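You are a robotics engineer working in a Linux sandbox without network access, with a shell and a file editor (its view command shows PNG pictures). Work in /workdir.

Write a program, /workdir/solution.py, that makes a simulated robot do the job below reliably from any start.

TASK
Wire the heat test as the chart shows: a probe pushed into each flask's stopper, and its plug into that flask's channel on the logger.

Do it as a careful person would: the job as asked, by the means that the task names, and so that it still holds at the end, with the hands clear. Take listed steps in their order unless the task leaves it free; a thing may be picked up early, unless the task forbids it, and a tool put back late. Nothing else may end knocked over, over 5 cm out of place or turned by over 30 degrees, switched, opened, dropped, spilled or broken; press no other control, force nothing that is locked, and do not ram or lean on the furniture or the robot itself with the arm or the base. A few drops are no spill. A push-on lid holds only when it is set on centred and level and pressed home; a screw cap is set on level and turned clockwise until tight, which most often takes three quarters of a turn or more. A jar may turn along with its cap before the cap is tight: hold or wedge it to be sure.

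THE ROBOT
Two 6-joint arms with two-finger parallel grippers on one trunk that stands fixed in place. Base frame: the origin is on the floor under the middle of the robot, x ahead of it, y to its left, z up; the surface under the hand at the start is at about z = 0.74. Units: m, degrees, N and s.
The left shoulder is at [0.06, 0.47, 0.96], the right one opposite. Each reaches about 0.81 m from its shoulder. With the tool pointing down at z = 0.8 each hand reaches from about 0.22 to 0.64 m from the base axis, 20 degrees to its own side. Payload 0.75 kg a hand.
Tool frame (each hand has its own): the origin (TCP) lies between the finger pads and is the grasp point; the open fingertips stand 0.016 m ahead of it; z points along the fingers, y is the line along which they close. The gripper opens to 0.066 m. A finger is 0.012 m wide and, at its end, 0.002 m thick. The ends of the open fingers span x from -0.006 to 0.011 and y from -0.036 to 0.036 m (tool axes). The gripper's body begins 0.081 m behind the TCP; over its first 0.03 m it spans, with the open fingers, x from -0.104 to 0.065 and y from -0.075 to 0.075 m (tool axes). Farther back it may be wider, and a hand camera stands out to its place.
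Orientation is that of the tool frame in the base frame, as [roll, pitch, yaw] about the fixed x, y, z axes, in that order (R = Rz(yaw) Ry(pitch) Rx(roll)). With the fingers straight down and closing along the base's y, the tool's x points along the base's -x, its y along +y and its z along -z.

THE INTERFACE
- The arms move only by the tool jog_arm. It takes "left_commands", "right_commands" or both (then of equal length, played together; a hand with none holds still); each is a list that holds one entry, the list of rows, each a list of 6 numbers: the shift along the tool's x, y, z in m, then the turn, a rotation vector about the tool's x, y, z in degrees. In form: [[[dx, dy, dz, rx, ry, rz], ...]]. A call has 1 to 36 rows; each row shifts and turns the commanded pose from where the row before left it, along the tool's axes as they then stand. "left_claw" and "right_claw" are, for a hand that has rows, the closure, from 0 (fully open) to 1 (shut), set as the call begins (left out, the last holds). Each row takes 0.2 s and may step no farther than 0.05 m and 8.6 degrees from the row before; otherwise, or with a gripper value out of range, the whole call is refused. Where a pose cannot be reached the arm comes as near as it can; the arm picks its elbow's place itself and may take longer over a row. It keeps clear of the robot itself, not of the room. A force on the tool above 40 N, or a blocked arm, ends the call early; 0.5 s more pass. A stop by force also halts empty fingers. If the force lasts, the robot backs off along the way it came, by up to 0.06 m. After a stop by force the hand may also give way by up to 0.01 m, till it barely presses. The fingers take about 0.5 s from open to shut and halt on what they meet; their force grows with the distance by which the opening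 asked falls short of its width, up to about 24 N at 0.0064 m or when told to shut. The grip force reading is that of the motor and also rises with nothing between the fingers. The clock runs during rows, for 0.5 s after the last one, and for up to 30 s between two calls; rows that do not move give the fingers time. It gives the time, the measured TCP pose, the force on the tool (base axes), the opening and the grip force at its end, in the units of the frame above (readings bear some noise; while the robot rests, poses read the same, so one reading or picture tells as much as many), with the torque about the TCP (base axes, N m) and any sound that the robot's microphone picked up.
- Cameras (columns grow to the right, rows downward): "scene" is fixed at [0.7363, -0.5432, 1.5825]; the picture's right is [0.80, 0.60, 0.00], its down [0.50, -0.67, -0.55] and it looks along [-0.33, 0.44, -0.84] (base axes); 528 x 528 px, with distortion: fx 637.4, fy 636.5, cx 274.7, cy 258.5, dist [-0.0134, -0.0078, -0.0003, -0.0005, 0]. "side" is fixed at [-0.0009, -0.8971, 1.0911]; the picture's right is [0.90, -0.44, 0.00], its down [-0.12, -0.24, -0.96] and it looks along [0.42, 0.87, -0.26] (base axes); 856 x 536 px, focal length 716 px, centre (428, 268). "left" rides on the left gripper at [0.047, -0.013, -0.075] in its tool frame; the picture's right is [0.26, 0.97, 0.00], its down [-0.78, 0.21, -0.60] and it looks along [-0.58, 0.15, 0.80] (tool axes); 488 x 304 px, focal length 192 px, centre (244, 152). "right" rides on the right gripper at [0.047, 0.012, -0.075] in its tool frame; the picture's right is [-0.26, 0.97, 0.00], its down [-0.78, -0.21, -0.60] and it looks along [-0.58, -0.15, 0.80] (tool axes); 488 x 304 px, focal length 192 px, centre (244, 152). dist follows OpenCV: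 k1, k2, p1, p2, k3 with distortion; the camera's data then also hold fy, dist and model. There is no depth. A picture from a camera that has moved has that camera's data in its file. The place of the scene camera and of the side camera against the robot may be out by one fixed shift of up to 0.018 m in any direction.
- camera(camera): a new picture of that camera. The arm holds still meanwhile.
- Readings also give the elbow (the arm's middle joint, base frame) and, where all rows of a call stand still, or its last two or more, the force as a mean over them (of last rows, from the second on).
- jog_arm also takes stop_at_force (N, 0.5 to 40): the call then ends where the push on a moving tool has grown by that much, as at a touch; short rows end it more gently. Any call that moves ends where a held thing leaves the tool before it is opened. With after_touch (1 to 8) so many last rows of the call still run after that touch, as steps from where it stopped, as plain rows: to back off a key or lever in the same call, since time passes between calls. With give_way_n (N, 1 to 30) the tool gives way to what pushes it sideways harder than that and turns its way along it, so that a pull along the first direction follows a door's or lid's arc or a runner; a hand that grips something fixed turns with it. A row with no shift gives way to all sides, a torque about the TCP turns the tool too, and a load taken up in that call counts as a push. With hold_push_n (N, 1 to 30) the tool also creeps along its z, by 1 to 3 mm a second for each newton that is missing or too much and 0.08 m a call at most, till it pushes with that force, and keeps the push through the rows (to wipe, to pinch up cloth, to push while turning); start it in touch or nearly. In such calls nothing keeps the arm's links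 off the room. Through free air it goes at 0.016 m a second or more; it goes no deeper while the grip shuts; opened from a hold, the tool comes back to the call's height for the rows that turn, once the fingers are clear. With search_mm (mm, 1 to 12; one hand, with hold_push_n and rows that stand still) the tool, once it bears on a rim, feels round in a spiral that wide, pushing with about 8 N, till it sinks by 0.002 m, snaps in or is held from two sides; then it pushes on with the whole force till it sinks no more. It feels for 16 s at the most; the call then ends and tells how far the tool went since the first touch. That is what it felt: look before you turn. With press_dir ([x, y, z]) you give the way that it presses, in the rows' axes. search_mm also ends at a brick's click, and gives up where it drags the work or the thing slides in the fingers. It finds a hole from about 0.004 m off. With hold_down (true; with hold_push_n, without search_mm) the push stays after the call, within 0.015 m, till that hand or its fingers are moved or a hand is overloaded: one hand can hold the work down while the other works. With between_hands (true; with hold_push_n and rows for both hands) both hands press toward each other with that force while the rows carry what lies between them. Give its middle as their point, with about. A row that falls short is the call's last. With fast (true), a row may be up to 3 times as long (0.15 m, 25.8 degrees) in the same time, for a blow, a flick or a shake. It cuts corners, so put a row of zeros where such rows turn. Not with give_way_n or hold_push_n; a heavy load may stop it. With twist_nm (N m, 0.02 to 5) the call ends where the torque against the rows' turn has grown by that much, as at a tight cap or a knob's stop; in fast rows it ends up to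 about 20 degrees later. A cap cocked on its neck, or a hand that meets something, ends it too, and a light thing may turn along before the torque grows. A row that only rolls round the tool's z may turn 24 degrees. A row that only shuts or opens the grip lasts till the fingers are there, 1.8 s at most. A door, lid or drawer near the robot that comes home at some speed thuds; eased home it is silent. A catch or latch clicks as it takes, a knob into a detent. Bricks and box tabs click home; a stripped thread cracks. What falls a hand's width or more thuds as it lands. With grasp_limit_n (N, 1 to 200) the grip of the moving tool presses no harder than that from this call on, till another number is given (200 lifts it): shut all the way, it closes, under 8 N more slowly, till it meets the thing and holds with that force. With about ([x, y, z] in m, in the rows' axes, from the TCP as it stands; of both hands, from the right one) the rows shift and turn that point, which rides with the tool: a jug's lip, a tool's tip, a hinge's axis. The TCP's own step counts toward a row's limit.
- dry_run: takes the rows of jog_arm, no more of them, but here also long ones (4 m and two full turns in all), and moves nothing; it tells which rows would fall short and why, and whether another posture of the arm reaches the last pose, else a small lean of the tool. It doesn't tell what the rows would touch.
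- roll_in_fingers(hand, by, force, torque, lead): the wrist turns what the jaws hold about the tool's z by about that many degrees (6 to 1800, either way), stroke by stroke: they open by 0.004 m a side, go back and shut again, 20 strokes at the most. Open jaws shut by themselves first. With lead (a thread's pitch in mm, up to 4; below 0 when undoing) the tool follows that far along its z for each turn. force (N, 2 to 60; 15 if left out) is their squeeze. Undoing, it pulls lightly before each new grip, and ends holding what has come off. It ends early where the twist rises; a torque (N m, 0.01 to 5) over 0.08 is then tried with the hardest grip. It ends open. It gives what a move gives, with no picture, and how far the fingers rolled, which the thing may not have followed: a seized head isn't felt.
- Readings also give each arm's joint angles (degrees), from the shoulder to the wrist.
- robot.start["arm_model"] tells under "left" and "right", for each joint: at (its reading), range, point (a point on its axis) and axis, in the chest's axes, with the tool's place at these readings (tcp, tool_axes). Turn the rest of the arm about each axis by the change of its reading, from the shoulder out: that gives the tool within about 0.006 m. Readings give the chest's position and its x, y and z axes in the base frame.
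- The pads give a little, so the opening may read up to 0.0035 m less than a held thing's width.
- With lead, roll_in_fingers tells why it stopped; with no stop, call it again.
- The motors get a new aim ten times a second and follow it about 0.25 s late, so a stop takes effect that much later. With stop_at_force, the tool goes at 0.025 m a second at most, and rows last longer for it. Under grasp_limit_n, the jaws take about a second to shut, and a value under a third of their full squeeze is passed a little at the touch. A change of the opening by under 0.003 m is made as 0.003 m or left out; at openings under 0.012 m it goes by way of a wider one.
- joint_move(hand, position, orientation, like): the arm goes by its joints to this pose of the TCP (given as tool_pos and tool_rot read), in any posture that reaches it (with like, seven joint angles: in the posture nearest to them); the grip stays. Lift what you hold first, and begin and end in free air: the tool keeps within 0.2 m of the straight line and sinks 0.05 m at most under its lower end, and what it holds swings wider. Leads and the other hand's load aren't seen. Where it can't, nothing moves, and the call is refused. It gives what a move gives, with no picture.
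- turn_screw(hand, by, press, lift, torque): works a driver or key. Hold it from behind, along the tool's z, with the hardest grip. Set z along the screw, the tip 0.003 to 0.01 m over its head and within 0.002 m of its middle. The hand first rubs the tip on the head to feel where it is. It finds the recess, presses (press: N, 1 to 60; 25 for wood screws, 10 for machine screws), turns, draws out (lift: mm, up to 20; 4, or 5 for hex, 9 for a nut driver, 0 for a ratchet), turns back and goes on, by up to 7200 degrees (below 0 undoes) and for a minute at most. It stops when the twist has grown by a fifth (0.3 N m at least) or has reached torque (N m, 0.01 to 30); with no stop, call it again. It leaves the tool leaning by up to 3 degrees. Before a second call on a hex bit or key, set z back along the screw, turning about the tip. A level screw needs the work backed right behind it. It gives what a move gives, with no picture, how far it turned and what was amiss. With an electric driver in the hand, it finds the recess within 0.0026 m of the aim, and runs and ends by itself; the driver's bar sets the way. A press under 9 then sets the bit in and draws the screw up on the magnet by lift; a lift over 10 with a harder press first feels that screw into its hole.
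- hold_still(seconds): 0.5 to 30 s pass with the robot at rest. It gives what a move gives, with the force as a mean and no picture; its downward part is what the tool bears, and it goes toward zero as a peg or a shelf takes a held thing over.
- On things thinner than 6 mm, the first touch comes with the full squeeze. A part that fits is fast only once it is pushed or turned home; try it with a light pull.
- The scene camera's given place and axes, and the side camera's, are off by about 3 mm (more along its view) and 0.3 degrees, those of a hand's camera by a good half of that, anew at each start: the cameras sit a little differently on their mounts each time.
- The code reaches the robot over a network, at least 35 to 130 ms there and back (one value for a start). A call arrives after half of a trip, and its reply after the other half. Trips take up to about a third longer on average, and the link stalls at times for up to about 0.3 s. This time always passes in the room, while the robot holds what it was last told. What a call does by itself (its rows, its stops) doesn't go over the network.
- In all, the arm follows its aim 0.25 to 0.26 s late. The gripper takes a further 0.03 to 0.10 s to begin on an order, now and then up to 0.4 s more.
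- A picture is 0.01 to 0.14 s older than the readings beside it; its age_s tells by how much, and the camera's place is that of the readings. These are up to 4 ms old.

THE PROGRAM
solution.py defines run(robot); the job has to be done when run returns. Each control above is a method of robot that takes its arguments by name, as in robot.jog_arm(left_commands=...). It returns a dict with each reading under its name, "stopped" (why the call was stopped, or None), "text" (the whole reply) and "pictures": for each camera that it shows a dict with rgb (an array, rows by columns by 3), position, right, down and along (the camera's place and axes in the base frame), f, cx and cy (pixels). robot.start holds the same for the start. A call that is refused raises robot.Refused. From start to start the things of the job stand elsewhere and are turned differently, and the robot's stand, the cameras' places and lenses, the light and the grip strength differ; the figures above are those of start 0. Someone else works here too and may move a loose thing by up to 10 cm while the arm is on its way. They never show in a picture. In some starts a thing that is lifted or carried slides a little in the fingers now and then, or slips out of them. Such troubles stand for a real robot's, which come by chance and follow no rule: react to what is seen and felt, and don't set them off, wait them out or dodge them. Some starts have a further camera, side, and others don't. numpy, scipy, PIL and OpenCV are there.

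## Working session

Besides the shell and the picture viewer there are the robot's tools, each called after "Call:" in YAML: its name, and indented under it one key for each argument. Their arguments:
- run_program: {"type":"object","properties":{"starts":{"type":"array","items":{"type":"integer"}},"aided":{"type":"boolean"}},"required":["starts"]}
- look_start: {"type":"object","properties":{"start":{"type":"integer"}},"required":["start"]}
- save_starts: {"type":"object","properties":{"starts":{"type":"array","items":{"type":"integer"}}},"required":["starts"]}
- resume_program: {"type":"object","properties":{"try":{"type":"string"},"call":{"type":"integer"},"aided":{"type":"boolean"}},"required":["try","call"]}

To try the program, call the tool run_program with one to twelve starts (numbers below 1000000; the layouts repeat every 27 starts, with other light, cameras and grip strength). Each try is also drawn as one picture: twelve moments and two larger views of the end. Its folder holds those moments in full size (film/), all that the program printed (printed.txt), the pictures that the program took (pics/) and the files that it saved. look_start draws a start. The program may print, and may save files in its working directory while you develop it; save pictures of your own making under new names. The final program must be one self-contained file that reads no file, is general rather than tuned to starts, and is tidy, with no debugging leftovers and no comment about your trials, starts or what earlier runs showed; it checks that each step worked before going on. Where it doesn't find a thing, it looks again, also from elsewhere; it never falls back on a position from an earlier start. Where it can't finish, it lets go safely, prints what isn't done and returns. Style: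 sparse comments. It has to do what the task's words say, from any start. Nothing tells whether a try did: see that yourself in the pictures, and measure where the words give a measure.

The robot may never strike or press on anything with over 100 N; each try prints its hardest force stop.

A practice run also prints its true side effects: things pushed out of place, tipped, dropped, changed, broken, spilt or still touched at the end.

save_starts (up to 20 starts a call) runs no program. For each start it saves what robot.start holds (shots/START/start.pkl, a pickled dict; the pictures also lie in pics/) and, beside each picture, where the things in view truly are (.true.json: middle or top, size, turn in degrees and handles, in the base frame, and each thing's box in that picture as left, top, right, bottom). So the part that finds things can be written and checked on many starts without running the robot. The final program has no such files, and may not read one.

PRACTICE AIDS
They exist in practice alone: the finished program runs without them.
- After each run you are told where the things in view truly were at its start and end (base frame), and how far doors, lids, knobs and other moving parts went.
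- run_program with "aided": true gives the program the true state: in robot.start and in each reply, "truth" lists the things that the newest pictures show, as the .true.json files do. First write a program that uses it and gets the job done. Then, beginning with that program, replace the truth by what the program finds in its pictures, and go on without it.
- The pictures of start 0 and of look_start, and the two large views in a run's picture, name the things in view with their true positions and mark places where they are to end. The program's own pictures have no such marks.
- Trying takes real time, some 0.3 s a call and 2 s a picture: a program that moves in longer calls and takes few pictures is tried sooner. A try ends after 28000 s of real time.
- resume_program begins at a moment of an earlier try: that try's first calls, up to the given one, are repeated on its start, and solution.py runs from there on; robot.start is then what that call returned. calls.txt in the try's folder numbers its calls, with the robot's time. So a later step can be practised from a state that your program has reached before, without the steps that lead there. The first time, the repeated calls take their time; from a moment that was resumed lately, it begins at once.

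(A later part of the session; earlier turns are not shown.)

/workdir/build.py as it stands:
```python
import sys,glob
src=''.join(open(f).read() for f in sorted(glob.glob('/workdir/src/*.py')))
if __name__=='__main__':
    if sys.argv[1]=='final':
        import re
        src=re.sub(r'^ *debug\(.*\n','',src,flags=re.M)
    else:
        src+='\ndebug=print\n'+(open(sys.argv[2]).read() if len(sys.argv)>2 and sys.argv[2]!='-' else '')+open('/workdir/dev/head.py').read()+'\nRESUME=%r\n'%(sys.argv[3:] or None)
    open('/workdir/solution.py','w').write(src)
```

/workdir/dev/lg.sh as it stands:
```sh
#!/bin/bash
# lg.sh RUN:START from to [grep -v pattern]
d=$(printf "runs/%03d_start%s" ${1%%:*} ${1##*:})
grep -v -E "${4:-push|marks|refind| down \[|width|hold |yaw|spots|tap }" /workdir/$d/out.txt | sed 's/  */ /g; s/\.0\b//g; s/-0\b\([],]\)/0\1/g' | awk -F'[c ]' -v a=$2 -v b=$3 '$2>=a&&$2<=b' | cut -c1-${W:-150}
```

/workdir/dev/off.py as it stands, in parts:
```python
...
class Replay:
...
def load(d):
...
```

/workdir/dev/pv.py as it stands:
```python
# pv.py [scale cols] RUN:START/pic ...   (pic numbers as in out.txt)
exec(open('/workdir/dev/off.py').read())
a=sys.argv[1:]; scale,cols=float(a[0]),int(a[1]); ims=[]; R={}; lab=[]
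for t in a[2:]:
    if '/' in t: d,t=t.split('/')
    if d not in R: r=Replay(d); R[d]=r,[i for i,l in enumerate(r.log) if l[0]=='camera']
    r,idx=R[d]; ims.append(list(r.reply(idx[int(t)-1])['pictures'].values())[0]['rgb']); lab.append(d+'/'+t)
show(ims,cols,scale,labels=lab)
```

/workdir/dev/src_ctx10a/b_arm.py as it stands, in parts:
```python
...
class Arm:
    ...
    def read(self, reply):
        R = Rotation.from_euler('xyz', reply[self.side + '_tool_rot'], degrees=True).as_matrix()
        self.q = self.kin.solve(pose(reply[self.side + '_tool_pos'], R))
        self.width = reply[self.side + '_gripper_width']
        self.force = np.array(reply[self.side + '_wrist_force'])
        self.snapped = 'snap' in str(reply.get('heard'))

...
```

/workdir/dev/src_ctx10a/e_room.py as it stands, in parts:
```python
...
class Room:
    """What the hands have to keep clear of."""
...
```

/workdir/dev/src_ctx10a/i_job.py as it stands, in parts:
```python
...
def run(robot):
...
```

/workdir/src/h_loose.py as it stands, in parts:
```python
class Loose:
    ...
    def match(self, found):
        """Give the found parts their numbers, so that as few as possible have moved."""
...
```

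```bash
cd /workdir; dev/lg.sh 36:97 56 420 | cut -c1-170 | head -90; grep -n "Trying\|Going\|Not done" runs/036_start97/out.txt | cut -c1-200
```

```text
[c56 p26] calibration 7964 3624 0.308309362394434 
[c56 p26] [[ 1.6014 0.2579 -0.0022 -5.0267 0.6546 -0.0762 0.075 0.113 0.2094 -1.3091 -0.9677 -2.2729 0.0363 -0.0973 -0.0409]
[c56 p26] socket row 0.49083775
[c56 p26] holes [0.164, 0.162, 0.158, 0.151, 0.147, 0.09, 0.071, 0.064]
[c56 p26] chart [0.9 0.82 0.83 0.79 0.81] 0.17 0.36
[c56 p26] table 0.7392974886657824 wiring [[0, 1, 2, 3, 5], [3, 1, 4, 0, 2]] [[[0.258, 0.34], [0.305, 0.376], [0.355, 0.413], [0.393, 0.385], [0.463, 
[c58 p27] scan probe 1 looks; {0: [1, 0], 1: [1, 0], 2: [0, -2], 3: [-1, -3], 4: [0, 0]} 5
[c60 p28] logger 0.83 [4. 0.] 0
[c62 p29] scan plug 1 looks; {0: [1, -2], 1: [1, -2], 2: [1, -2], 3: [1, -2], 4: [-2, 0]} 5
[c62 p29] plans 4 6
[c62 p29] == grasp plug 4 [ 0.4377 -0.3459] [-0.05 -1. ] [43. 0. 0.]
[c77 p32] scan probe 1 looks; {0: [1, 0], 1: [1, 0], 2: [1, 0], 3: [1, 0], 4: [2, -31]} 5
[c77 p32] partner {4: 4}
[c79 p33] pin 0.8 6.3 2.97
[c81 p34] scan probe 1 looks; {0: [0, 0], 1: [0, 0], 2: [0, 0], 3: [0, 0], 4: [0, 0]} 5
[c81 p34] plans 45 38
[c81 p34] == grasp probe 4 [0.465 0.2727] [0.03 1. ] [43. 21. -6.]
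[c94 p36] carry plug [ 0.46 -0.32 0.82] 0.6 [-0.1 0. -2.5]
[c95 p36] carry plug [ 0.47 -0.27 0.83] 0.55 [ 1. 0.8 -3. ]
[c96 p36] carry probe [0.45 0.27 0.8 ] 0.55 [ 3.8 -3.2 -4.9]
[c97 p36] carry plug [ 0.49 -0.22 0.85] 0.49 [ 0.2 0.2 -1.9]
[c98 p36] carry probe [0.45 0.31 0.84] 0.53 [ 4.3 -4.6 -3.3]
[c98 p36] Trying again with the plug for socket 1: a probe has slipped out.
[c99 p36] lay plug 4 [ 0.44 -0.34] [ 0.5 -0.87] True
[c112 p37] scan probe 1 looks; {0: [-2, -1], 1: [-2, -1], 2: [-2, -1], 3: [-2, -1], 4: [0, 23]} 5
[c116 p38] logger 0.8 [ 2. -2.] 0
[c118 p39] scan plug 1 looks; {0: [1, 0], 1: [1, 0], 2: [1, 0], 3: [1, 0], 4: [5, 3]} 5
[c118 p39] plans 10 6
[c118 p39] == grasp plug 4 [ 0.4448 -0.3375] [-0.11 -0.99] [43. 0. 6.]
[c130 p42] pin 0.8 5.7 2.98
[c132 p43] scan probe 1 looks; {0: [2, 2], 1: [1, 2], 2: [1, 1], 3: [1, 1], 4: [1, 2]} 5
[c132 p43] plans 41 38
[c132 p43] == grasp probe 4 [0.4612 0.2985] [0.04 1. ] [40. 21. 0.]
[c145 p45] carry plug [ 0.46 -0.29 0.8 ] 0.6 [ 1.5 0.7 -3. ]
[c146 p45] carry plug [ 0.48 -0.25 0.82] 0.55 [-0.2 1.4 -3.2]
[c147 p45] carry plug [ 0.49 -0.2 0.84] 0.51 [ 1.1 1.5 -3.7]
[c148 p45] carry probe [0.43 0.3 0.78] 0.51 [ 4.9 -3.6 -4.2]
[c149 p45] carry probe [0.4 0.3 0.81] 0.51 [ 4.1 -3.7 -4.3]
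[c150 p45] carry probe [0.41 0.34 0.85] 0.55 [ 4.9 -4.6 -3.4]
[c151 p45] carry plug [ 0.49 -0.15 0.86] 0.5 [-0.4 1. -3.1]
[c152 p45] carry probe [0.41 0.39 0.89] 0.54 [ 4.2 -3. -2.6]
[c153 p45] carry plug [ 0.49 -0.09 0.88] 0.48 [ 2.1 2.2 -3.7]
[c154 p45] carry probe [0.4 0.43 0.93] 0.53 [ 5. -2.6 -1.8]
[c155 p45] carry plug [ 0.47 -0.04 0.91] 0.48 [ 0.9 2.3 -2.9]
[c156 p45] carry probe [0.38 0.47 0.97] 0.52 [ 5. -2.5 -0.3]
[c157 p45] carry plug [0.45 0.01 0.94] 0.47 [ 2.2 2.4 -3. ]
[c158 p45] carry probe [0.36 0.52 1. ] 0.52 [ 6. -2.7 0. ]
[c165 p48] pin 0 -1.1 3
[c165 p48] tip moved 0.8 True True
[c165 p48] logger 0.49 [-10. 0.] 0
[c177 p49] mouth [ 1.1 0.4 -1.1] shift 0
[c187 p49] aim [-1. 0.4 0. ] at [-1.2 -0.7 -2.5]
[c204 p50] seat False 7.2
[c225 p51] seat True 2.3
[c245 p52] seat True 2.3
[c248 p53] pin -0.5 0 2.95
[c256 p56] pin 0.2 0.6 2.65
[c256 p56] tip moved 0.5 True True
[c266 p56] Trying again with the probe for socket 1: the left arm was stopped (stopped in row 1 (left hand): the held thing left the tool; the command
[c266 p56] Going on although a probe has slipped out.
[c279 p61] scan probe 5 looks; {0: [-2, -2], 1: [-2, -2], 2: [-2, -2], 3: [-2, -2], 4: [167, 83]} 5
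[c279 p61] plans None None
[c279 p61] Trying again with the probe for socket 1: a probe lies where it cannot be gripped.
[c283 p63] scan probe 2 looks; {0: [1, 1], 1: [1, 1], 2: [1, 1], 3: [1, 1], 4: [1, 2]} 5
[c283 p63] plans None None
[c283 p63] Trying again with the probe for socket 1: a probe lies where it cannot be gripped.
[c287 p65] scan probe 2 looks; {0: [-2, 0], 1: [-2, 1], 2: [-1, 0], 3: [-2, 1], 4: [1, 0]} 5
[c287 p65] plans None None
[c287 p65] Trying again with the probe for socket 1: a probe lies where it cannot be gripped.
[c291 p67] scan probe 2 looks; {0: [1, 1], 1: [0, 1], 2: [0, 1], 3: [0, 1], 4: [-2, -1]} 5
[c291 p67] plans None None
[c291 p67] Trying again with the probe for socket 1: a probe lies where it cannot be gripped.
[c295 p69] scan probe 2 looks; {0: [1, 0], 1: [1, 0], 2: [1, 0], 3: [1, 0], 4: [-2, 2]} 5
[c295 p69] plans None None
[c295 p69] Trying again with the probe for socket 1: a probe lies where it cannot be gripped.
[c299 p71] scan probe 2 looks; {0: [1, 0], 1: [1, 0], 2: [1, 0], 3: [1, 0], 4: [4, 0]} 5
[c299 p71] plans None None
[c299 p71] Trying again with the probe for socket 1: a probe lies where it cannot be gripped.
[c303 p73] scan probe 2 looks; {0: [-3, 0], 1: [-3, 0], 2: [-3, 0], 3: [-3, 0], 4: [-1, -1]} 5
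[c303 p73] plans None None
[c303 p73] Trying again with the probe for socket 1: a probe lies where it cannot be gripped.
[c307 p75] scan probe 2 looks; {0: [1, 0], 1: [1, 0], 2: [1, 0], 3: [1, 0], 4: [1, 0]} 5
[c309 p76] logger 0.83 [-2. 2.] 0
[c311 p77] scan plug 1 looks; {0: [-5, 2], 1: [-4, 2], 2: [-4, 2], 3: [-2, 2]} 4
[c311 p77] plans 4 6
[c311 p77] == grasp plug 3 [ 0.3938 -0.2391] [ 0.02 -1. ] [43. 0. 0.]
[c327 p81] scan probe 2 looks; {0: [0, 0], 1: [0, 0], 2: [0, 0], 3: [1, -27], 4: [-1, 0]} 5
[c327 p81] partner {4: 4, 3: 3}
[c329 p82] pin 0.8 5.2 2.97
[c333 p84] scan probe 2 looks; {0: [0, 0], 1: [0, 0], 2: [0, 0], 3: [0, -1], 4: [1, 0]} 5
36:[c98 p36] Trying again with the plug for socket 1: a probe has slipped out.
121:[c266 p56] Trying again with the probe for socket 1: the left arm was stopped (stopped in row 1 (left hand): the held thing left the tool; the commanded pose is now the measured one).
122:[c266 p56] Going on although a probe has slipped out.
125:[c279 p61] Trying again with the probe for socket 1: a probe lies where it cannot be gripped.
128:[c283 p63] Trying again with the probe for socket 1: a probe lies where it cannot be gripped.
131:[c287 p65] Trying again with the probe for socket 1: a probe lies where it cannot be gripped.
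134:[c291 p67] Trying again with the probe for socket 1: a probe lies where it cannot be gripped.
137:[c295 p69] Trying again with the probe for socket 1: a probe lies where it cannot be gripped.
140:[c299 p71] Trying again with the probe for socket 1: a probe lies where it cannot be gripped.
143:[c303 p73] Trying again with the probe for socket 1: a probe lies where it cannot be gripped.
460:[c858 p168] Trying again with the plug for socket 6: the logger has moved.
498:[c927 p180] Trying again with the plug for socket 6: the logger has moved.
542:[c1016 p195] Trying again with the plug for socket 6: the logger has moved.
584:[c1104 p212] Trying again with the plug for socket 6: the logger has moved.
628:[c1183 p227] Trying again with the plug for socket 6: the logger has moved.
726:[c1377 p250] Not done: the probe for socket 1.
```

View /workdir/runs/036_start97/film.png

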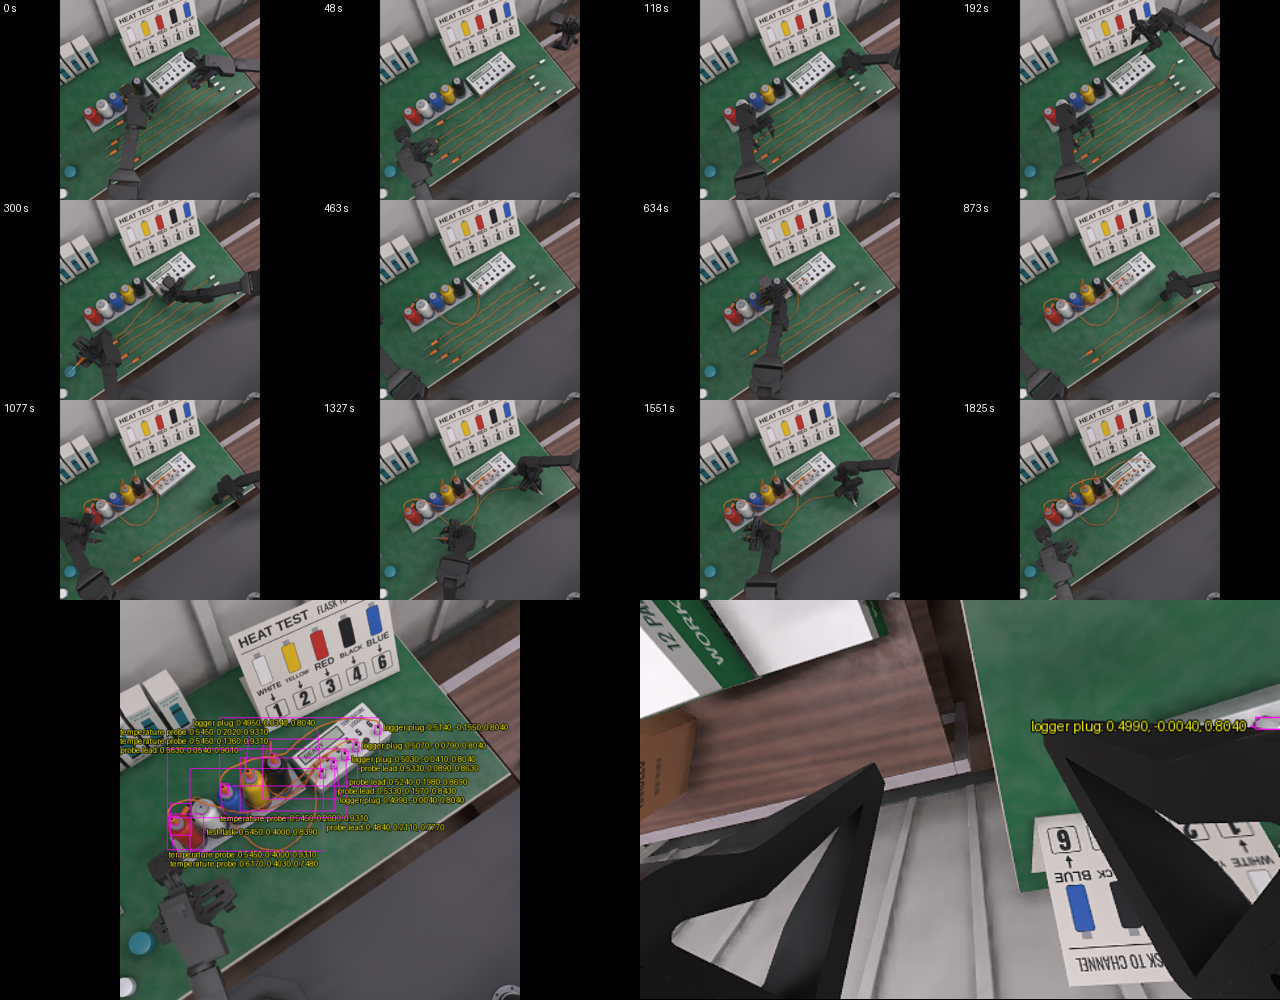

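```bash
cd /workdir && cat dev/calls.py | head -20; python3 dev/calls.py 36:97 86 99; python3 dev/calls.py 36:97 246 267; dev/lg.sh 36:97 81 100 'push' | grep -v carry; dev/lg.sh 36:97 132 145 'push';  dev/lg.sh 36:97 246 266 'push'; python3 dev/pv.py 1 3 36:97/35 36 45 53 54 56
```

```text
# calls.py RUN:START from to
exec(open('/workdir/dev/off.py').read())
r=Replay(sys.argv[1])
for i in range(int(sys.argv[2])-1,int(sys.argv[3])):
    name,kw,rep=r.log[i]
    if isinstance(rep,str): print(i+1,name,rep); continue
    if 'left_tool_pos' not in rep: print(i+1,name,kw); continue
    side='left' if any(k.startswith('left') for k in kw) or kw.get('camera')=='left' else 'right'
    n=len(kw.get(side+'_commands',[[]])[0])
    print(i+1,name[:3],side[0],n,kw.get(side+'_claw','') and round(kw[side+'_claw'],2),round(rep['clock']),'L',np.round(rep['left_tool_pos'],3).tolist(),np.round(rep['left_wrist_force']).astype(int).tolist(),round(rep['left_gripper_width']*1e3,1),'R',np.round(rep['right_tool_pos'],3).tolist(),np.round(rep['right_wrist_force']).astype(int).tolist(),round(rep['right_gripper_width']*1e3,1),rep.get('heard') or '',rep['stopped'] or '')
86 jog l 3  144 L [0.456, 0.257, 0.783] [-5, 4, 3] 27.0 R [0.436, -0.35, 0.824] [3, 2, -3] 12.9  
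87 camera {'camera': 'left'}
88 jog l 2  145 L [0.463, 0.258, 0.768] [-4, 3, 3] 27.0 R [0.436, -0.35, 0.824] [2, 2, -3] 12.9  
89 jog l 2  146 L [0.465, 0.258, 0.765] [-4, 4, 3] 27.0 R [0.436, -0.35, 0.824] [3, 2, -2] 12.7  
90 jog l 1  147 L [0.467, 0.256, 0.765] [-4, 4, 2] 27.0 R [0.436, -0.35, 0.824] [2, 1, -2] 12.7  
91 jog l 3  148 L [0.465, 0.256, 0.766] [1, -2, -2] 27.0 R [0.436, -0.35, 0.825] [1, 1, -2] 12.7  
92 jog l 4 1.0 150 L [0.465, 0.256, 0.767] [1, -2, 0] 11.6 R [0.436, -0.351, 0.825] [2, 2, -3] 12.7  
93 jog l 3  151 L [0.456, 0.258, 0.782] [4, -4, -6] 11.4 R [0.436, -0.351, 0.825] [2, 1, -2] 12.7  
94 jog r 3  152 L [0.456, 0.258, 0.782] [4, -3, -5] 11.4 R [0.456, -0.307, 0.828] [0, 0, -2] 12.7  
95 jog r 3  153 L [0.456, 0.258, 0.782] [4, -5, -4] 11.4 R [0.47, -0.257, 0.837] [1, 1, -3] 12.7  
96 jog l 2  154 L [0.455, 0.259, 0.824] [4, -3, -5] 11.4 R [0.47, -0.256, 0.838] [1, 0, -3] 12.7  
97 jog r 3  156 L [0.455, 0.26, 0.824] [4, -3, -4] 11.4 R [0.483, -0.202, 0.855] [0, 0, -2] 12.7  
98 jog l 3  157 L [0.46, 0.3, 0.865] [4, -5, -3] 11.2 R [0.484, -0.201, 0.856] [1, 2, -2] 12.7  
99 jog l 4 0.59 158 L [0.46, 0.301, 0.866] [5, -4, -3] 27.4 R [0.484, -0.2, 0.856] [1, 2, -3] 12.7 thud 
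246 jog r 24  346 L [0.362, 0.514, 1.018] [0, 0, 0] 12.2 R [0.306, -0.413, 1.083] [3, 1, 2] 65.7  
247 jog l 1  347 L [0.362, 0.514, 1.018] [-1, 0, 0] 12.2 R [0.305, -0.413, 1.083] [4, 0, 2] 65.7  
248 camera {'camera': 'left'}
249 jog l 19  351 L [0.453, 0.222, 1.063] [-3, 3, -1] 12.2 R [0.305, -0.413, 1.083] [3, 1, 2] 65.7  
250 jog l 4  353 L [0.496, 0.29, 1.045] [5, -5, 1] 12.2 R [0.305, -0.413, 1.082] [3, 2, 2] 65.7  
251 jog l 1  353 L [0.494, 0.29, 1.044] [4, -3, 0] 12.2 R [0.304, -0.413, 1.082] [3, 0, 2] 65.7  
252 camera {'camera': 'left'}
253 jog l 3  354 L [0.497, 0.307, 1.038] [5, -4, 0] 12.2 R [0.304, -0.413, 1.082] [3, 1, 1] 65.7  
254 camera {'camera': 'left'}
255 jog l 3  356 L [0.508, 0.296, 1.028] [-4, 3, -1] 12.2 R [0.304, -0.413, 1.082] [4, 0, 2] 65.7  
256 camera {'camera': 'left'}
257 jog l 3  357 L [0.531, 0.302, 1.018] [-4, 2, 0] 12.2 R [0.304, -0.413, 1.082] [2, 1, 2] 65.7  
258 jog l 2  358 L [0.534, 0.301, 1.017] [0, -1, 2] 12.0 R [0.304, -0.413, 1.082] [2, 0, 1] 65.7  
259 jog l 2  359 L [0.531, 0.302, 1.014] [6, -4, -1] 12.0 R [0.304, -0.413, 1.082] [3, 1, 1] 65.7  
260 jog l 3  360 L [0.53, 0.302, 1.012] [1, -1, 2] 12.0 R [0.304, -0.413, 1.082] [2, 1, 1] 65.7  
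261 jog l 1  361 L [0.531, 0.302, 1.01] [-2, 0, 3] 12.0 R [0.304, -0.413, 1.082] [3, 1, 1] 65.7  
262 jog l 1  362 L [0.531, 0.302, 1.01] [-2, 0, 4] 12.0 R [0.304, -0.413, 1.082] [2, 0, 1] 65.7  
263 jog l 1  363 L [0.531, 0.303, 1.01] [-2, 1, 5] 11.6 R [0.304, -0.413, 1.082] [2, 1, 0] 65.7  
264 jog l 1  363 L [0.532, 0.302, 1.01] [-1, 0, 8] 11.2 R [0.304, -0.413, 1.082] [2, 1, 0] 65.7  
265 jog l 1  364 L [0.532, 0.301, 1.008] [1, 0, 3] 4.4 R [0.304, -0.413, 1.082] [3, 0, 0] 65.7  
266 jog l 1  364 L [0.53, 0.301, 1.002] [1, 0, 2] 0.0 R [0.304, -0.413, 1.082] [2, 1, 0] 65.7 thud stopped in row 1 (left hand): the held thing left the tool; the commanded pose is now the measured one
267 jog l 4 0.59 366 L [0.529, 0.301, 1.0] [-1, 0, -1] 27.0 R [0.304, -0.413, 1.082] [-2, 0, -1] 65.7  
[c81 p34] scan probe 1 looks; {0: [0, 0], 1: [0, 0], 2: [0, 0], 3: [0, 0], 4: [0, 0]} 5
[c81 p34] plans 45 38
[c81 p34] == grasp probe 4 [0.465 0.2727] [0.03 1. ] [43. 21. -6.]
[c85 p35] refind (array([-3.1, -0.5, 0. ]), np.float64(-0.2), np.float64(2.5))
[c87 p36] refind (array([-1.5, 1.2, 0. ]), np.float64(0.4), np.float64(3.1))
[c91 p36] down [ 0.1 -0.8 0.7] [ 1.1 -2. -2.4]
[c92 p36] width 0.0116
[c93 p36] hold out [0.36 0.52 1. ] 0.03
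[c98 p36] Trying again with the plug for socket 1: a probe has slipped out.
[c99 p36] lay plug 4 [ 0.44 -0.34] [ 0.5 -0.87] True
[c132 p43] scan probe 1 looks; {0: [2, 2], 1: [1, 2], 2: [1, 1], 3: [1, 1], 4: [1, 2]} 5
[c132 p43] plans 41 38
[c132 p43] == grasp probe 4 [0.4612 0.2985] [0.04 1. ] [40. 21. 0.]
[c136 p44] refind (array([-3.3, 0.7, 0. ]), np.float64(0.1), np.float64(2.4))
[c138 p45] refind (array([-1. , 0.5, 0. ]), np.float64(0.1), np.float64(2.9))
[c142 p45] down [ 0.7 0.6 -0. ] [ 1.7 -1.4 0.6]
[c143 p45] width 0.0127
[c144 p45] hold out [0.36 0.52 1. ] 0.03
[c145 p45] carry plug [ 0.46 -0.29 0.8 ] 0.6 [ 1.5 0.7 -3. ]
[c248 p53] pin -0.5 0 2.95
[c248 p53] marks [[-36.25, -1.75], [1.5, -1.75], [51.75, 0]] 9.1
[c248 p53] hold [ 0.4 -0.8 -0.9] [2.6 0.4] 2.2 1.5 True
[c248 p53] yaw 15 slack [28.] gap [0.0126]
[c256 p56] pin 0.2 0.6 2.65
[c256 p56] marks [[-37, -1], [0.25, -1], [49.5, -0.5]] 9.2
[c256 p56] hold [-0.3 -0.6 -1.2] [1.3 0. ] 2.2 1.9 True
[c256 p56] tip moved 0.5 True True
[c256 p56] spots [[-3.6, -1.5], [-2.7, -1.5], [-2.5, -4.4]]
[c266 p56] Trying again with the probe for socket 1: the left arm was stopped (stopped in row 1 (left hand): the held thing left the tool; the command
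[c266 p56] Going on although a probe has slipped out.
```

View /workdir/v/a.png

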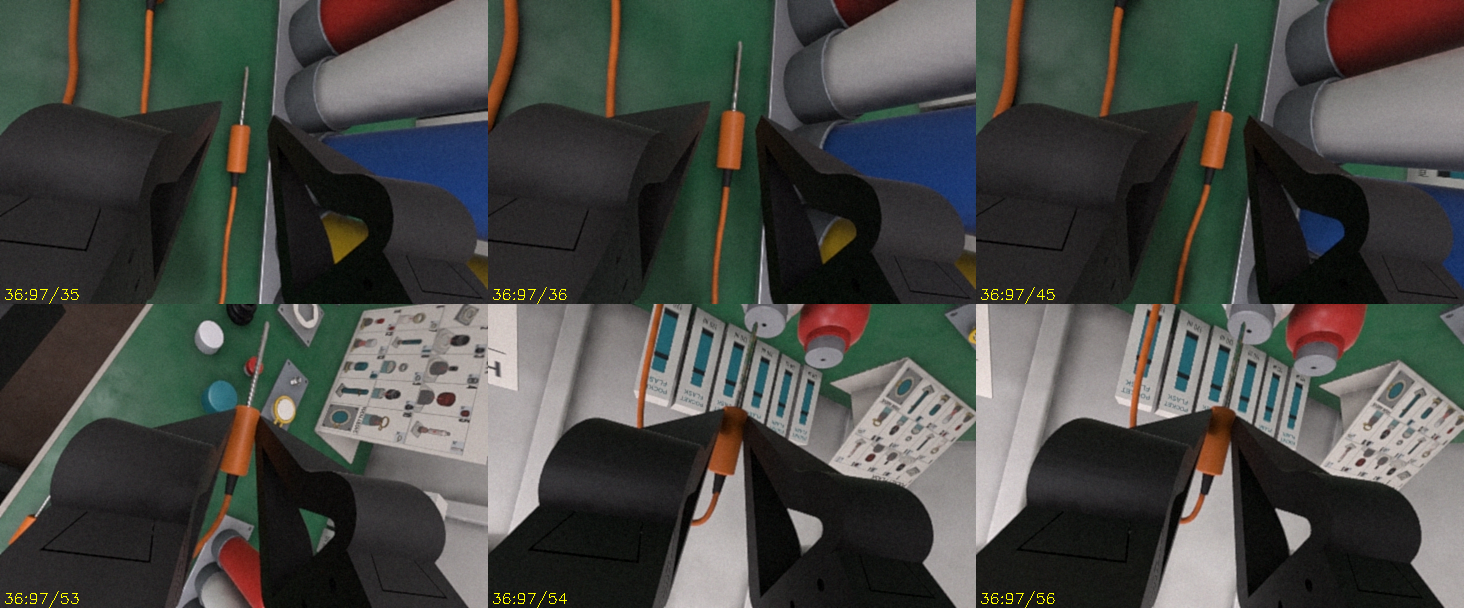

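```bash
cd /workdir && cat > dev/t51.py <<'E'
exec(open('/workdir/dev/off.py').read())
import re
rows=[]
for d in sorted(glob.glob('/workdir/runs/03[3-9]_*')):
    if not os.path.exists(d+'/rec.pkl'): continue
    start,log=pickle.load(open(d+'/rec.pkl','rb'))
    g=None; allw=[]; mine=[]
    for line in open(d+'/out.txt'):
        m=re.match(r'\[c(\d+) p\d+\] == grasp (\w+) \d+ \[(.*?)\] \[(.*?)\] \[(.*?)\]',line)
        if m: g=(m[2],tuple(float(v) for v in m[5].split()),m[3]); continue
        m=re.match(r'\[c(\d+) p\d+\] down \[(.*?)\]',line)
        if m: down=[float(v) for v in m[2].split()]
        m=re.match(r'\[c(\d+) p\d+\] width',line)
        if m and g:
            c=int(m[1]); side='left' if g[0]=='probe' else 'right'; ws=[]
            for name,kw,rep in log[c-1:]:
                if kw.get(side+'_claw',1)<0.9: break
                if isinstance(rep,dict) and 'left_tool_pos' in rep: ws.append(rep[side+'_gripper_width']*1e3)
            mine.append((d[-12:].split('/')[-1],c,g[0],g[1],down[2],ws))
    for kind in('probe','plug'):
        ref=np.median([m[5][0] for m in mine if m[2]==kind and abs(m[3][1])<1])
        for m in mine:
            if m[2]==kind: rows.append(m+(ref,))
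print(len(rows))
by=defaultdict(list)
for r in rows: by[r[2],abs(r[3][1]),r[3][0]>=40].append(r)
for k in sorted(by):
    rs=by[k]; print(k,len(rs),'first',np.round(np.percentile([r[5][0]-r[6] for r in rs],[0,10,50,90]),1),'min',np.round(np.percentile([min(r[5])-r[6] for r in rs],[0,10,50,90]),1))
for r in rows:
    if min(r[5])-r[6]<-0.55 or abs(r[3][1])>=15: print(r[0],r[1],r[2],r[3],'down',r[4],'ref',round(r[6],1),len(r[5]),np.round([r[5][int(f*(len(r[5])-1))] for f in (0,.03,.15,.5,.8,1)],1),round(min(r[5]),1))
E
python3 dev/t51.py
```

```text
385
('plug', 0.0, False) 14 first [-0.5 -0.4  0.   0. ] min [-0.5 -0.4  0.   0. ]
('plug', 0.0, True) 145 first [-0.4 -0.2  0.   0.5] min [-0.6 -0.4  0.   0.2]
('plug', 8.0, True) 8 first [-0.5 -0.1  0.2  0.3] min [-0.5 -0.4 -0.1  0. ]
('plug', 10.0, False) 2 first [-0.  -0.   0.2  0.4] min [-0.  -0.   0.2  0.4]
('plug', 20.0, False) 3 first [0.8 0.8 0.8 0.8] min [0.4 0.4 0.5 0.7]
('plug', 21.0, True) 2 first [0.8 0.8 0.8 0.9] min [0.4 0.4 0.5 0.6]
('plug', 28.0, False) 1 first [-0.3 -0.3 -0.3 -0.3] min [-0.3 -0.3 -0.3 -0.3]
('probe', 0.0, False) 14 first [-0.6 -0.2  0.1  0.7] min [-0.6 -0.4 -0.   0.7]
('probe', 0.0, True) 159 first [-2.4 -0.4  0.   0.4] min [-10.8  -0.7  -0.2   0.2]
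('probe', 8.0, True) 4 first [-0.4 -0.3 -0.   0.4] min [-0.7 -0.5 -0.   0.4]
('probe', 10.0, False) 3 first [-0.2 -0.   0.6  0.6] min [-0.5 -0.5 -0.3 -0.1]
('probe', 15.0, True) 6 first [-0.4 -0.3  0.5  1.1] min [-13.2  -6.9  -0.3   0.6]
('probe', 20.0, False) 4 first [-0.5 -0.5 -0.4 -0.2] min [-1.  -0.8 -0.4 -0.2]
('probe', 21.0, True) 12 first [-1.9 -0.8 -0.2  0.4] min [-13.5  -6.5  -0.5   0.4]
('probe', 28.0, False) 4 first [-0.3 -0.2  0.4  0.9] min [-0.4 -0.4 -0.2  0. ]
('probe', 35.0, False) 4 first [-11.5  -8.3  -0.5   0.2] min [-13.3 -12.8  -5.9   0.2]
033_start55 872 probe (43.0, 0.0, 0.0) down -0.2 ref 12.8 2 [12.8 12.8 12.8 12.8 12.8  2. ] 2.0
033_start55 72 plug (43.0, -21.0, 6.0) down 1.0 ref 12.8 58 [13.6 13.6 13.6 13.6 13.4 13.4] 13.2
033_start56 118 probe (20.0, 35.0, 0.0) down 2.1 ref 13.0 68 [12.7 12.7 12.7 12.7 12.7 12.7] 12.7
033_start56 874 probe (43.0, 0.0, 0.0) down 6.4 ref 13.0 1 [10.5 10.5 10.5 10.5 10.5 10.5] 10.5
033_start57 315 probe (43.0, 21.0, 0.0) down 0.1 ref 12.8 57 [13.3 13.3 13.3 13.3 13.3 13.3] 13.3
033_start58 94 probe (20.0, 20.0, 0.0) down 1.4 ref 13.2 61 [13. 13. 13. 13. 13. 13.] 13.0
033_start58 723 probe (43.0, -21.0, 6.0) down 0.7 ref 13.2 2 [13.2 13.2 13.2 13.2 13.2  6.2] 6.2
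033_start58 749 probe (40.0, -15.0, 6.0) down 0.8 ref 13.2 6 [14.6 14.6 14.6 14.6  7.3  0. ] 0.0
033_start58 913 probe (0.0, 20.0, -12.0) down 0.6 ref 13.2 8 [12.7 12.7 12.7 12.4 12.4 12.2] 12.2
033_start60 91 probe (20.0, 20.0, 0.0) down 2.7 ref 13.0 86 [12.6 12.6 12.6 12.6 12.6 12.6] 12.6
033_start61 1187 probe (20.0, 35.0, 0.0) down 4.2 ref 12.9 1 [1.4 1.4 1.4 1.4 1.4 1.4] 1.4
033_start61 394 plug (20.0, 20.0, 0.0) down 0.6 ref 12.8 8 [13.6 13.6 13.6 13.6 13.3 13.3] 13.3
033_start62 89 probe (-20.0, 0.0, 12.0) down -0.6 ref 13.1 56 [12.5 12.5 12.5 12.5 12.5 12.5] 12.5
033_start62 282 probe (43.0, 0.0, 0.0) down -0.8 ref 13.1 54 [12.5 12.5 12.5 12.5 12.5 12.5] 12.5
033_start62 379 probe (43.0, 0.0, 0.0) down -0.1 ref 13.1 100 [12.9 12.9 12.5 12.5 12.5 12.5] 12.5
033_start62 594 probe (43.0, 0.0, 0.0) down 1.3 ref 13.1 62 [13.7 13.7 12.9 12.5 12.5 12.5] 12.5
033_start62 678 probe (43.0, 0.0, 0.0) down 0.6 ref 13.1 45 [12.5 12.5 12.5 12.5 12.5 12.5] 12.5
033_start62 763 probe (43.0, 0.0, 0.0) down 0.8 ref 13.1 45 [12.9 12.9 12.5 12.5 12.5 12.5] 12.5
033_start62 894 probe (43.0, 0.0, 0.0) down 1.1 ref 13.1 44 [13.3 13.3 13.3 12.9 12.9 12.5] 12.5
034_start63 93 probe (20.0, 28.0, 0.0) down 0.4 ref 12.9 84 [12.6 12.6 12.6 12.6 12.6 12.6] 12.6
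034_start82 72 plug (43.0, -21.0, 6.0) down 0.3 ref 12.7 60 [13.6 13.6 13.6 13.6 13.3 13.3] 13.3
034_start84 112 probe (43.0, 0.0, -6.0) down -1.3 ref 13.3 208 [13.7 13.7 12.5 12.5 12.5 12.5] 12.5
034_start84 509 probe (20.0, 35.0, 0.0) down 4.1 ref 13.3 2 [12.5 12.5 12.5 12.5 12.5  0. ] 0.0
034_start84 550 probe (0.0, 35.0, 0.0) down 3.7 ref 13.3 62 [13.7 13.7 13.7 13.7 13.7 13.7] 13.7
034_start84 632 probe (43.0, 0.0, 0.0) down -0.7 ref 13.3 119 [13.3 13.3 13.3 13.3 12.9 12.5] 12.5
034_start84 799 probe (43.0, 0.0, 0.0) down 0.6 ref 13.3 92 [13.7 13.7 13.7 13.7 12.5 12.5] 12.5
034_start84 934 probe (43.0, 0.0, 0.0) down -1.2 ref 13.3 89 [12.9 12.9 12.9 12.9 12.5 12.5] 12.5
034_start88 440 probe (43.0, -21.0, 6.0) down -0.2 ref 12.7 103 [12.5 12.5 12.5 12.5 12.5 12.5] 12.5
034_start88 402 plug (20.0, 20.0, 0.0) down 1.0 ref 12.9 9 [13.7 13.7 13.7 13.3 13.3 13.3] 13.3
035_start111 424 probe (20.0, 28.0, 0.0) down 2.0 ref 12.8 13 [13.4 13.4 13.4 13.8 13.8 12.8] 12.8
035_start59 129 probe (40.0, 0.0, 0.0) down 1.1 ref 13.4 28 [13.6 13.6 13.6 12.6 12.6 12.6] 12.6
035_start59 221 probe (43.0, 0.0, 0.0) down 0.3 ref 13.4 123 [13.6 13.6 13.6 13.6 12.6 12.6] 12.6
035_start59 391 probe (43.0, 0.0, 0.0) down -0.1 ref 13.4 100 [12.9 12.9 12.9 12.6 12.6 12.6] 12.6
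035_start59 535 probe (43.0, 0.0, 0.0) down 0.0 ref 13.4 119 [13.3 13.3 13.3 13.3 13.3 12.6] 12.6
035_start59 701 probe (43.0, 0.0, 0.0) down 0.4 ref 13.4 112 [13.3 13.3 12.9 12.9 12.6 12.6] 12.6
035_start64 718 probe (20.0, -28.0, 0.0) down 4.0 ref 12.8 73 [13.  13.  12.8 12.8 12.8 12.8] 12.8
035_start64 682 plug (20.0, 28.0, 0.0) down 4.2 ref 12.8 9 [12.5 12.5 12.5 12.5 12.5 12.5] 12.5
035_start65 114 probe (43.0, 21.0, -6.0) down 0.1 ref 12.7 129 [13.5 13.5 13.3 13.3 13.3 13.3] 13.3
035_start69 117 probe (43.0, 15.0, -6.0) down 0.1 ref 13.0 122 [12.7 12.7 12.7 12.7 12.7 12.7] 12.7
035_start74 108 probe (0.0, 28.0, 0.0) down 0.9 ref 13.0 65 [14.1 13.5 12.6 12.6 12.6 12.6] 12.6
035_start74 285 probe (43.0, 15.0, -6.0) down -0.5 ref 13.0 99 [12.6 12.6 12.6 12.6 12.6 12.6] 12.6
035_start77 844 probe (40.0, -21.0, 6.0) down 1.1 ref 13.1 126 [12.6 12.6 12.6 12.6 12.6 12.6] 12.6
035_start83 125 probe (43.0, 15.0, -6.0) down -0.2 ref 13.2 98 [13.5 13.5 12.7 12.7 12.7 12.7] 12.7
035_start83 406 probe (43.0, 0.0, 0.0) down -0.4 ref 13.2 87 [13.  13.  13.  13.  12.7 12.7] 12.7
035_start83 544 probe (43.0, 0.0, 0.0) down -0.8 ref 13.2 92 [13.5 13.5 13.2 13.  13.  12.7] 12.7
035_start83 679 probe (43.0, 0.0, 0.0) down -0.9 ref 13.2 91 [13.  13.  13.  13.  13.  12.7] 12.7
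035_start83 93 plug (43.0, 0.0, 6.0) down -1.2 ref 13.1 74 [12.7 12.7 12.7 12.7 12.7 12.7] 12.5
035_start85 88 probe (40.0, 21.0, 0.0) down 1.0 ref 13.3 93 [13.2 13.2 13.2 13.2 13.2 12.6] 12.6
035_start85 540 probe (43.0, 0.0, 0.0) down 0.8 ref 13.3 78 [12.9 12.9 12.9 12.6 12.6 12.6] 12.6
035_start85 653 probe (43.0, 0.0, 0.0) down -0.2 ref 13.3 45 [13.2 13.2 12.9 12.9 12.9 12.6] 12.6
035_start85 738 probe (43.0, -8.0, 6.0) down -0.6 ref 13.3 138 [12.9 12.9 12.9 12.6 12.6 12.6] 12.6
035_start93 93 probe (43.0, 21.0, -6.0) down 0.4 ref 12.9 96 [12.6 12.6 12.6 12.6 12.6 12.6] 12.6
035_start93 678 probe (20.0, -20.0, 0.0) down 1.2 ref 12.9 66 [12.6 12.6 12.6 12.6 12.6 12.6] 12.6
035_start93 645 plug (20.0, 20.0, 0.0) down -0.1 ref 12.6 7 [13.4 13.4 13.4 13.4 13.4 13.4] 13.4
036_start81 90 probe (40.0, 15.0, -6.0) down 1.3 ref 12.7 101 [13.4 13.4 13.4 13.4 13.4 13.4] 13.4
036_start87 92 probe (43.0, 21.0, -6.0) down 0.2 ref 13.2 132 [13.2 13.2 13.2 13.  12.8 12.8] 12.8
036_start94 168 probe (43.0, 15.0, -6.0) down 0.5 ref 12.7 94 [13.4 13.4 13.4 13.4 13.4 13.2] 13.2
036_start95 735 probe (43.0, -21.0, 6.0) down -0.9 ref 13.0 91 [12.6 12.6 12.6 12.6 12.6 12.6] 12.6
036_start97 92 probe (43.0, 21.0, -6.0) down 0.7 ref 13.5 7 [11.6 11.6 11.6 11.4 11.4 11.2] 11.2
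036_start97 143 probe (40.0, 21.0, 0.0) down -0.0 ref 13.5 113 [12.7 12.5 12.5 12.3 12.2  0. ] 0.0
036_start97 343 probe (43.0, 0.0, 0.0) down 0.2 ref 13.5 102 [12.9 12.9 12.9 12.9 12.7 12.7] 12.7
036_start97 504 probe (43.0, 0.0, 0.0) down -0.3 ref 13.5 95 [12.9 12.9 12.9 12.9 12.7 12.7] 12.7
036_start97 659 probe (43.0, 0.0, 0.0) down 0.1 ref 13.5 130 [12.7 12.7 12.7 12.7 12.7 12.7] 12.7
036_start97 1234 probe (43.0, 0.0, 0.0) down -0.5 ref 13.5 125 [13.5 13.5 13.5 13.5 13.1 12.9] 12.9
036_start98 89 probe (43.0, 21.0, -6.0) down 0.1 ref 13.2 96 [12.8 12.8 12.8 12.8 12.8 12.5] 12.5
036_start98 626 probe (43.0, 0.0, 0.0) down 1.0 ref 13.2 45 [12.5 12.5 12.5 12.5 12.5 12.5] 12.5
```

```bash
cd /workdir && dev/lg.sh 36:97 800 1380 'push|carry|scan|marks|refind| down \[|width|hold |yaw|pin |plans' | head -70; grep -h "logger [0-9]" runs/03[4-6]_*/out.txt | awk '{print int($4*20)/20}' | sort -n | uniq -c | tr '\n' ' '; python3 dev/pv.py 1 3 36:97/166 167 168 178 179 180
```

```text
[c805 p154] seat True 0.8
[c811 p157] logger 0.71 [4. 0.] 0
[c813 p158] == grasp plug 0 [ 0.2497 -0.3104] [-0.02 -1. ] [43. 8. -6.]
[c824 p160] partner {4: 4, 3: 3, 2: 2, 1: 1, 0: 0}
[c830 p163] == grasp probe 0 [0.2611 0.3316] [0.01 1. ] [43. 0. 6.]
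[c858 p168] tip moved 1.3 True True
[c858 p168] logger 0.39 [-10. 36.] 2
[c858 p168] Trying again with the plug for socket 6: the logger has moved.
[c858 p168] lay probe 0 [0.32 0.32] [0. 1.] 0.53
[c865 p168] lay plug 0 [ 0.32 -0.3 ] [ 0. -1.] True
[c882 p170] logger 0.71 [ 2. -2.] 0
[c884 p171] == grasp plug 0 [ 0.3188 -0.3088] [-0.4 -0.92] [43. 0. 0.]
[c899 p175] == grasp probe 0 [0.3233 0.3225] [-0.14 0.99] [43. 0. 0.]
[c927 p180] tip moved 0.6 True True
[c927 p180] logger 0.37 [-14. 36.] 2
[c927 p180] Trying again with the plug for socket 6: the logger has moved.
[c927 p180] lay probe 0 [0.38 0.32] [0. 1.] 0.51
[c934 p180] lay plug 0 [ 0.36 -0.24] [ 0. -1.] True
[c950 p182] logger 0.74 [ 4. -2.] 0
[c952 p183] == grasp plug 0 [ 0.3551 -0.2556] [-0.86 -0.51] [20. 0. 0.]
[c963 p185] lay plug 0 [ 0.32 -0.18] [ 0. -1.] True
[c974 p186] == grasp plug 0 [ 0.3033 -0.2027] [-0.96 -0.28] [40. 0. 0.]
[c990 p190] == grasp probe 0 [0.3833 0.3305] [0.58 0.81] [43. 0. 0.]
[c1016 p195] tip moved 0.6 True True
[c1016 p195] logger 0.37 [-14. 34.] 2
[c1016 p195] Trying again with the plug for socket 6: the logger has moved.
[c1016 p195] lay probe 0 [0.42 0.34] [0.5 0.87] 0.52
[c1024 p195] lay plug 0 [ 0.28 -0.22] [-0.5 -0.87] True
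[c1044 p198] logger 0.73 [4. 0.] 0
[c1046 p199] == grasp plug 0 [ 0.2777 -0.2273] [-0.99 -0.17] [43. 0. 0.]
[c1068 p204] == grasp probe 0 [0.4186 0.343 ] [0.59 0.81] [43. 0. 0.]
[c1097 p209] tip moved 1.1 True False
[c1097 p209] logger 0.43 [-12. 36.] 2
[c1104 p212] tip moved 0.2 True True
[c1104 p212] logger 0.33 [ 2. -38.] -2
[c1104 p212] Trying again with the plug for socket 6: the logger has moved.
[c1104 p212] lay probe 0 [0.42 0.38] [0.5 0.87] 0.53
[c1114 p212] lay plug 0 [ 0.28 -0.14] [-0.5 -0.87] True
[c1131 p214] logger 0.72 [ 14. -38.] -2
[c1133 p215] == grasp plug 0 [ 0.2781 -0.1443] [-1. 0.08] [43. 0. 0.]
[c1147 p219] == grasp probe 0 [0.4182 0.3822] [0.65 0.76] [43. 0. 0.]
[c1176 p224] tip moved 1.4 True True
[c1176 p224] logger 0.42 [-14. 36.] 2
[c1183 p227] tip moved 0.4 True True
[c1183 p227] logger 0.4 [ 2. -36.] -2
[c1183 p227] Trying again with the plug for socket 6: the logger has moved.
[c1183 p227] lay probe 0 [0.34 0.36] [0. 1.] 0.53
[c1190 p227] lay plug 0 [ 0.38 -0.14] [ 0.71 -0.71] True
[c1208 p230] logger 0.72 [ 14. -38.] -2
[c1210 p231] == grasp plug 0 [ 0.3734 -0.1514] [ 0.75 -0.67] [43. 0. 0.]
[c1224 p235] == grasp probe 0 [0.3261 0.3769] [0.42 0.91] [43. 0. 0.]
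[c1250 p240] tip moved 0.4 True True
[c1250 p240] logger 0.44 [-14. 2.] 2
[c1250 p240] spots [[-13.5, 1.6], [-12.3, 3.9], [-12.4, 1.7]]
[c1259 p240] tap [ 1.4 -0.8 0.2] [0.9 1.8 6.4]
[c1262 p241] mouth [-0.9 0.9 0.2] shift 0
[c1272 p241] tap [-0.1 -1.1 -2.7] [-5. -4.4 5.4]
[c1272 p241] aim [-1. 0.3 0. ] at [-1.1 -0.9 -2.7]
[c1288 p242] seat False 11
[c1306 p243] seat True 2.8
[c1322 p244] seat True 2.8
[c1333 p248] tip moved 0.9 True True
[c1333 p248] spots [[-3.1, -2.2], [-1.9, -0.5], [-1.9, -3.8]]
[c1342 p248] tap [ 0.5 -0.6 -0.6] [ 1. -1.9 8.2]
[c1345 p249] mouth [ 0.9 1.1 -0.6] shift 0
[c1354 p249] tap [ -1.7 -0.3 -11.3] [ 0.2 -1.2 1.6]
[c1354 p249] aim [-1.7 0.9 0. ] at [ -3.4 0.6 -11.3]
[c1375 p250] seat True 1.3
[c1377 p250] Not done: the probe for socket 1.
      1 0.15       2 0.2       1 0.3       4 0.35       6 0.4       7 0.45      21 0.5      27 0.55      32 0.6      25 0.65      24 0.7      39 0.75      30 0.8      17 0.85 
```

View /workdir/v/a.png

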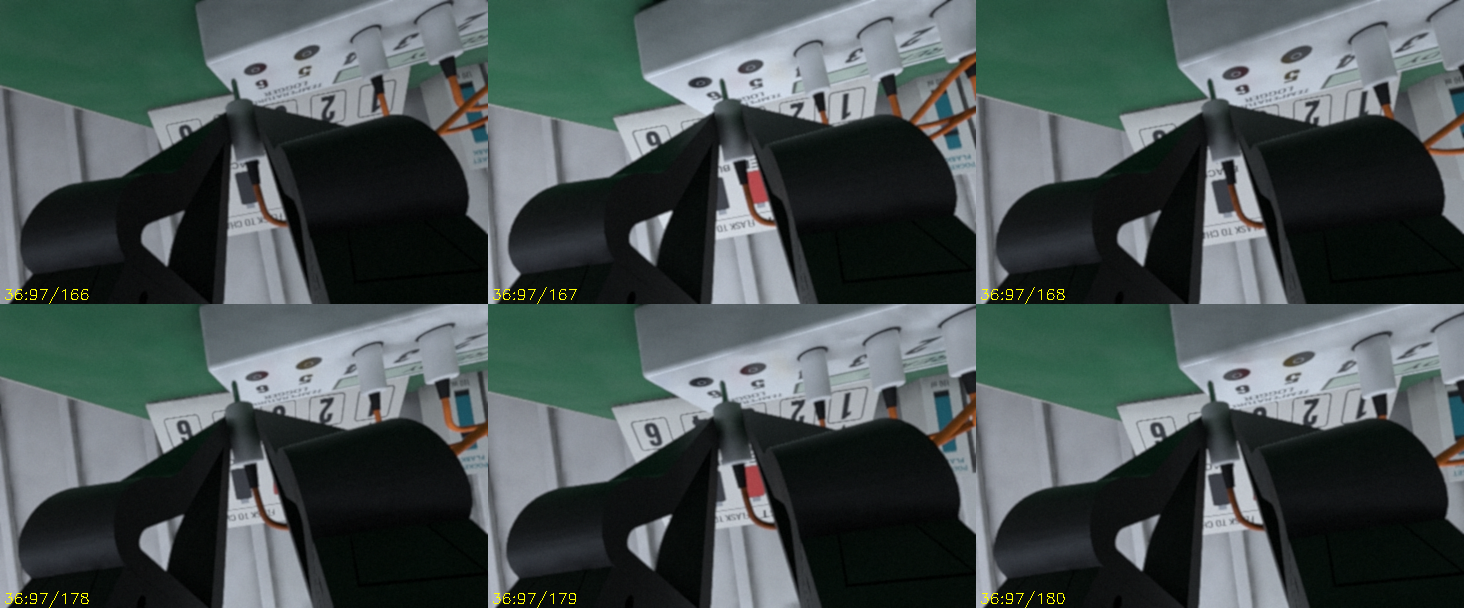

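```bash
cd /workdir && cat dev/t40.py; cat > dev/t52.py <<'E'
# collect logger matches
exec(open('/workdir/dev/off.py').read())
import copy
out=[]
for d in sys.argv[2:]:
    r=Replay(d); debug=lambda *a:None
    old=Room.logger_motion
    def hook(self,shots,wide=False):
        m=old(self,shots,wide)
        out.append(dict(d=d,call=r.i,wide=wide,sockets=self.sockets.copy(),marks=self.marks,standing=list(self.standing),holes=self.holes,chart=self.chart,table=self.table,
            pics=[[i for i,l in enumerate(r.log[:r.i]) if l[0]=='camera'][-len(shots):]][0],motion=m))
        return m
    Room.logger_motion=hook
    try:
        with contextlib.redirect_stdout(io.StringIO()): run(r)
    except End as e: print(d,'end',e)
    Room.logger_motion=old
    print(d,len(out),flush=True)
pickle.dump(out,open(sys.argv[1],'wb'))
E
export OMP_NUM_THREADS=1; (time python3 dev/t52.py v/lm1.pkl 36:97 36:81 36:87 36:89 35:59 35:111 35:83 > v/l1.txt 2>&1) 2>&1 | grep real & python3 dev/t52.py v/lm2.pkl 36:94 36:95 36:98 35:64 35:65 35:77 35:74 35:93 > v/l2.txt 2>&1; wait; cat v/l1.txt v/l2.txt
```

```text
exec(open('/workdir/dev/off.py').read())
for d in sys.argv[1:]:
    r=Replay(d); job=Job(r); t=time.time()
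    try:
        job.survey(); print(d,'holes',len(job.room.holes),np.round(length(np.diff(job.room.holes,axis=0)),4),round(time.time()-t))
        job.wire()
    except End as e: print('end',e)
Still running in the background as job /tmp/bash_jobs.1000/f3f62b3f9937 (pid 10792).
```

```bash
cd /workdir && cat v/l1.txt v/l2.txt; ps aux | grep t52 | head -3
```

```text
36:97 25
36:81 35
36:87 45
36:89 55
35:59 69
35:111 80
36:94 10
36:95 20
36:98 30
35:64 end (619, 'jog_arm')
35:64 38
35:65 48
35:77 end (466, 'jog_arm')
35:77 55
35:74 65
35:93 end (301, 'jog_arm')
35:93 70
agent    11022  0.0  0.0   4320  2644 ?        S    11:03   0:00 grep t52
```

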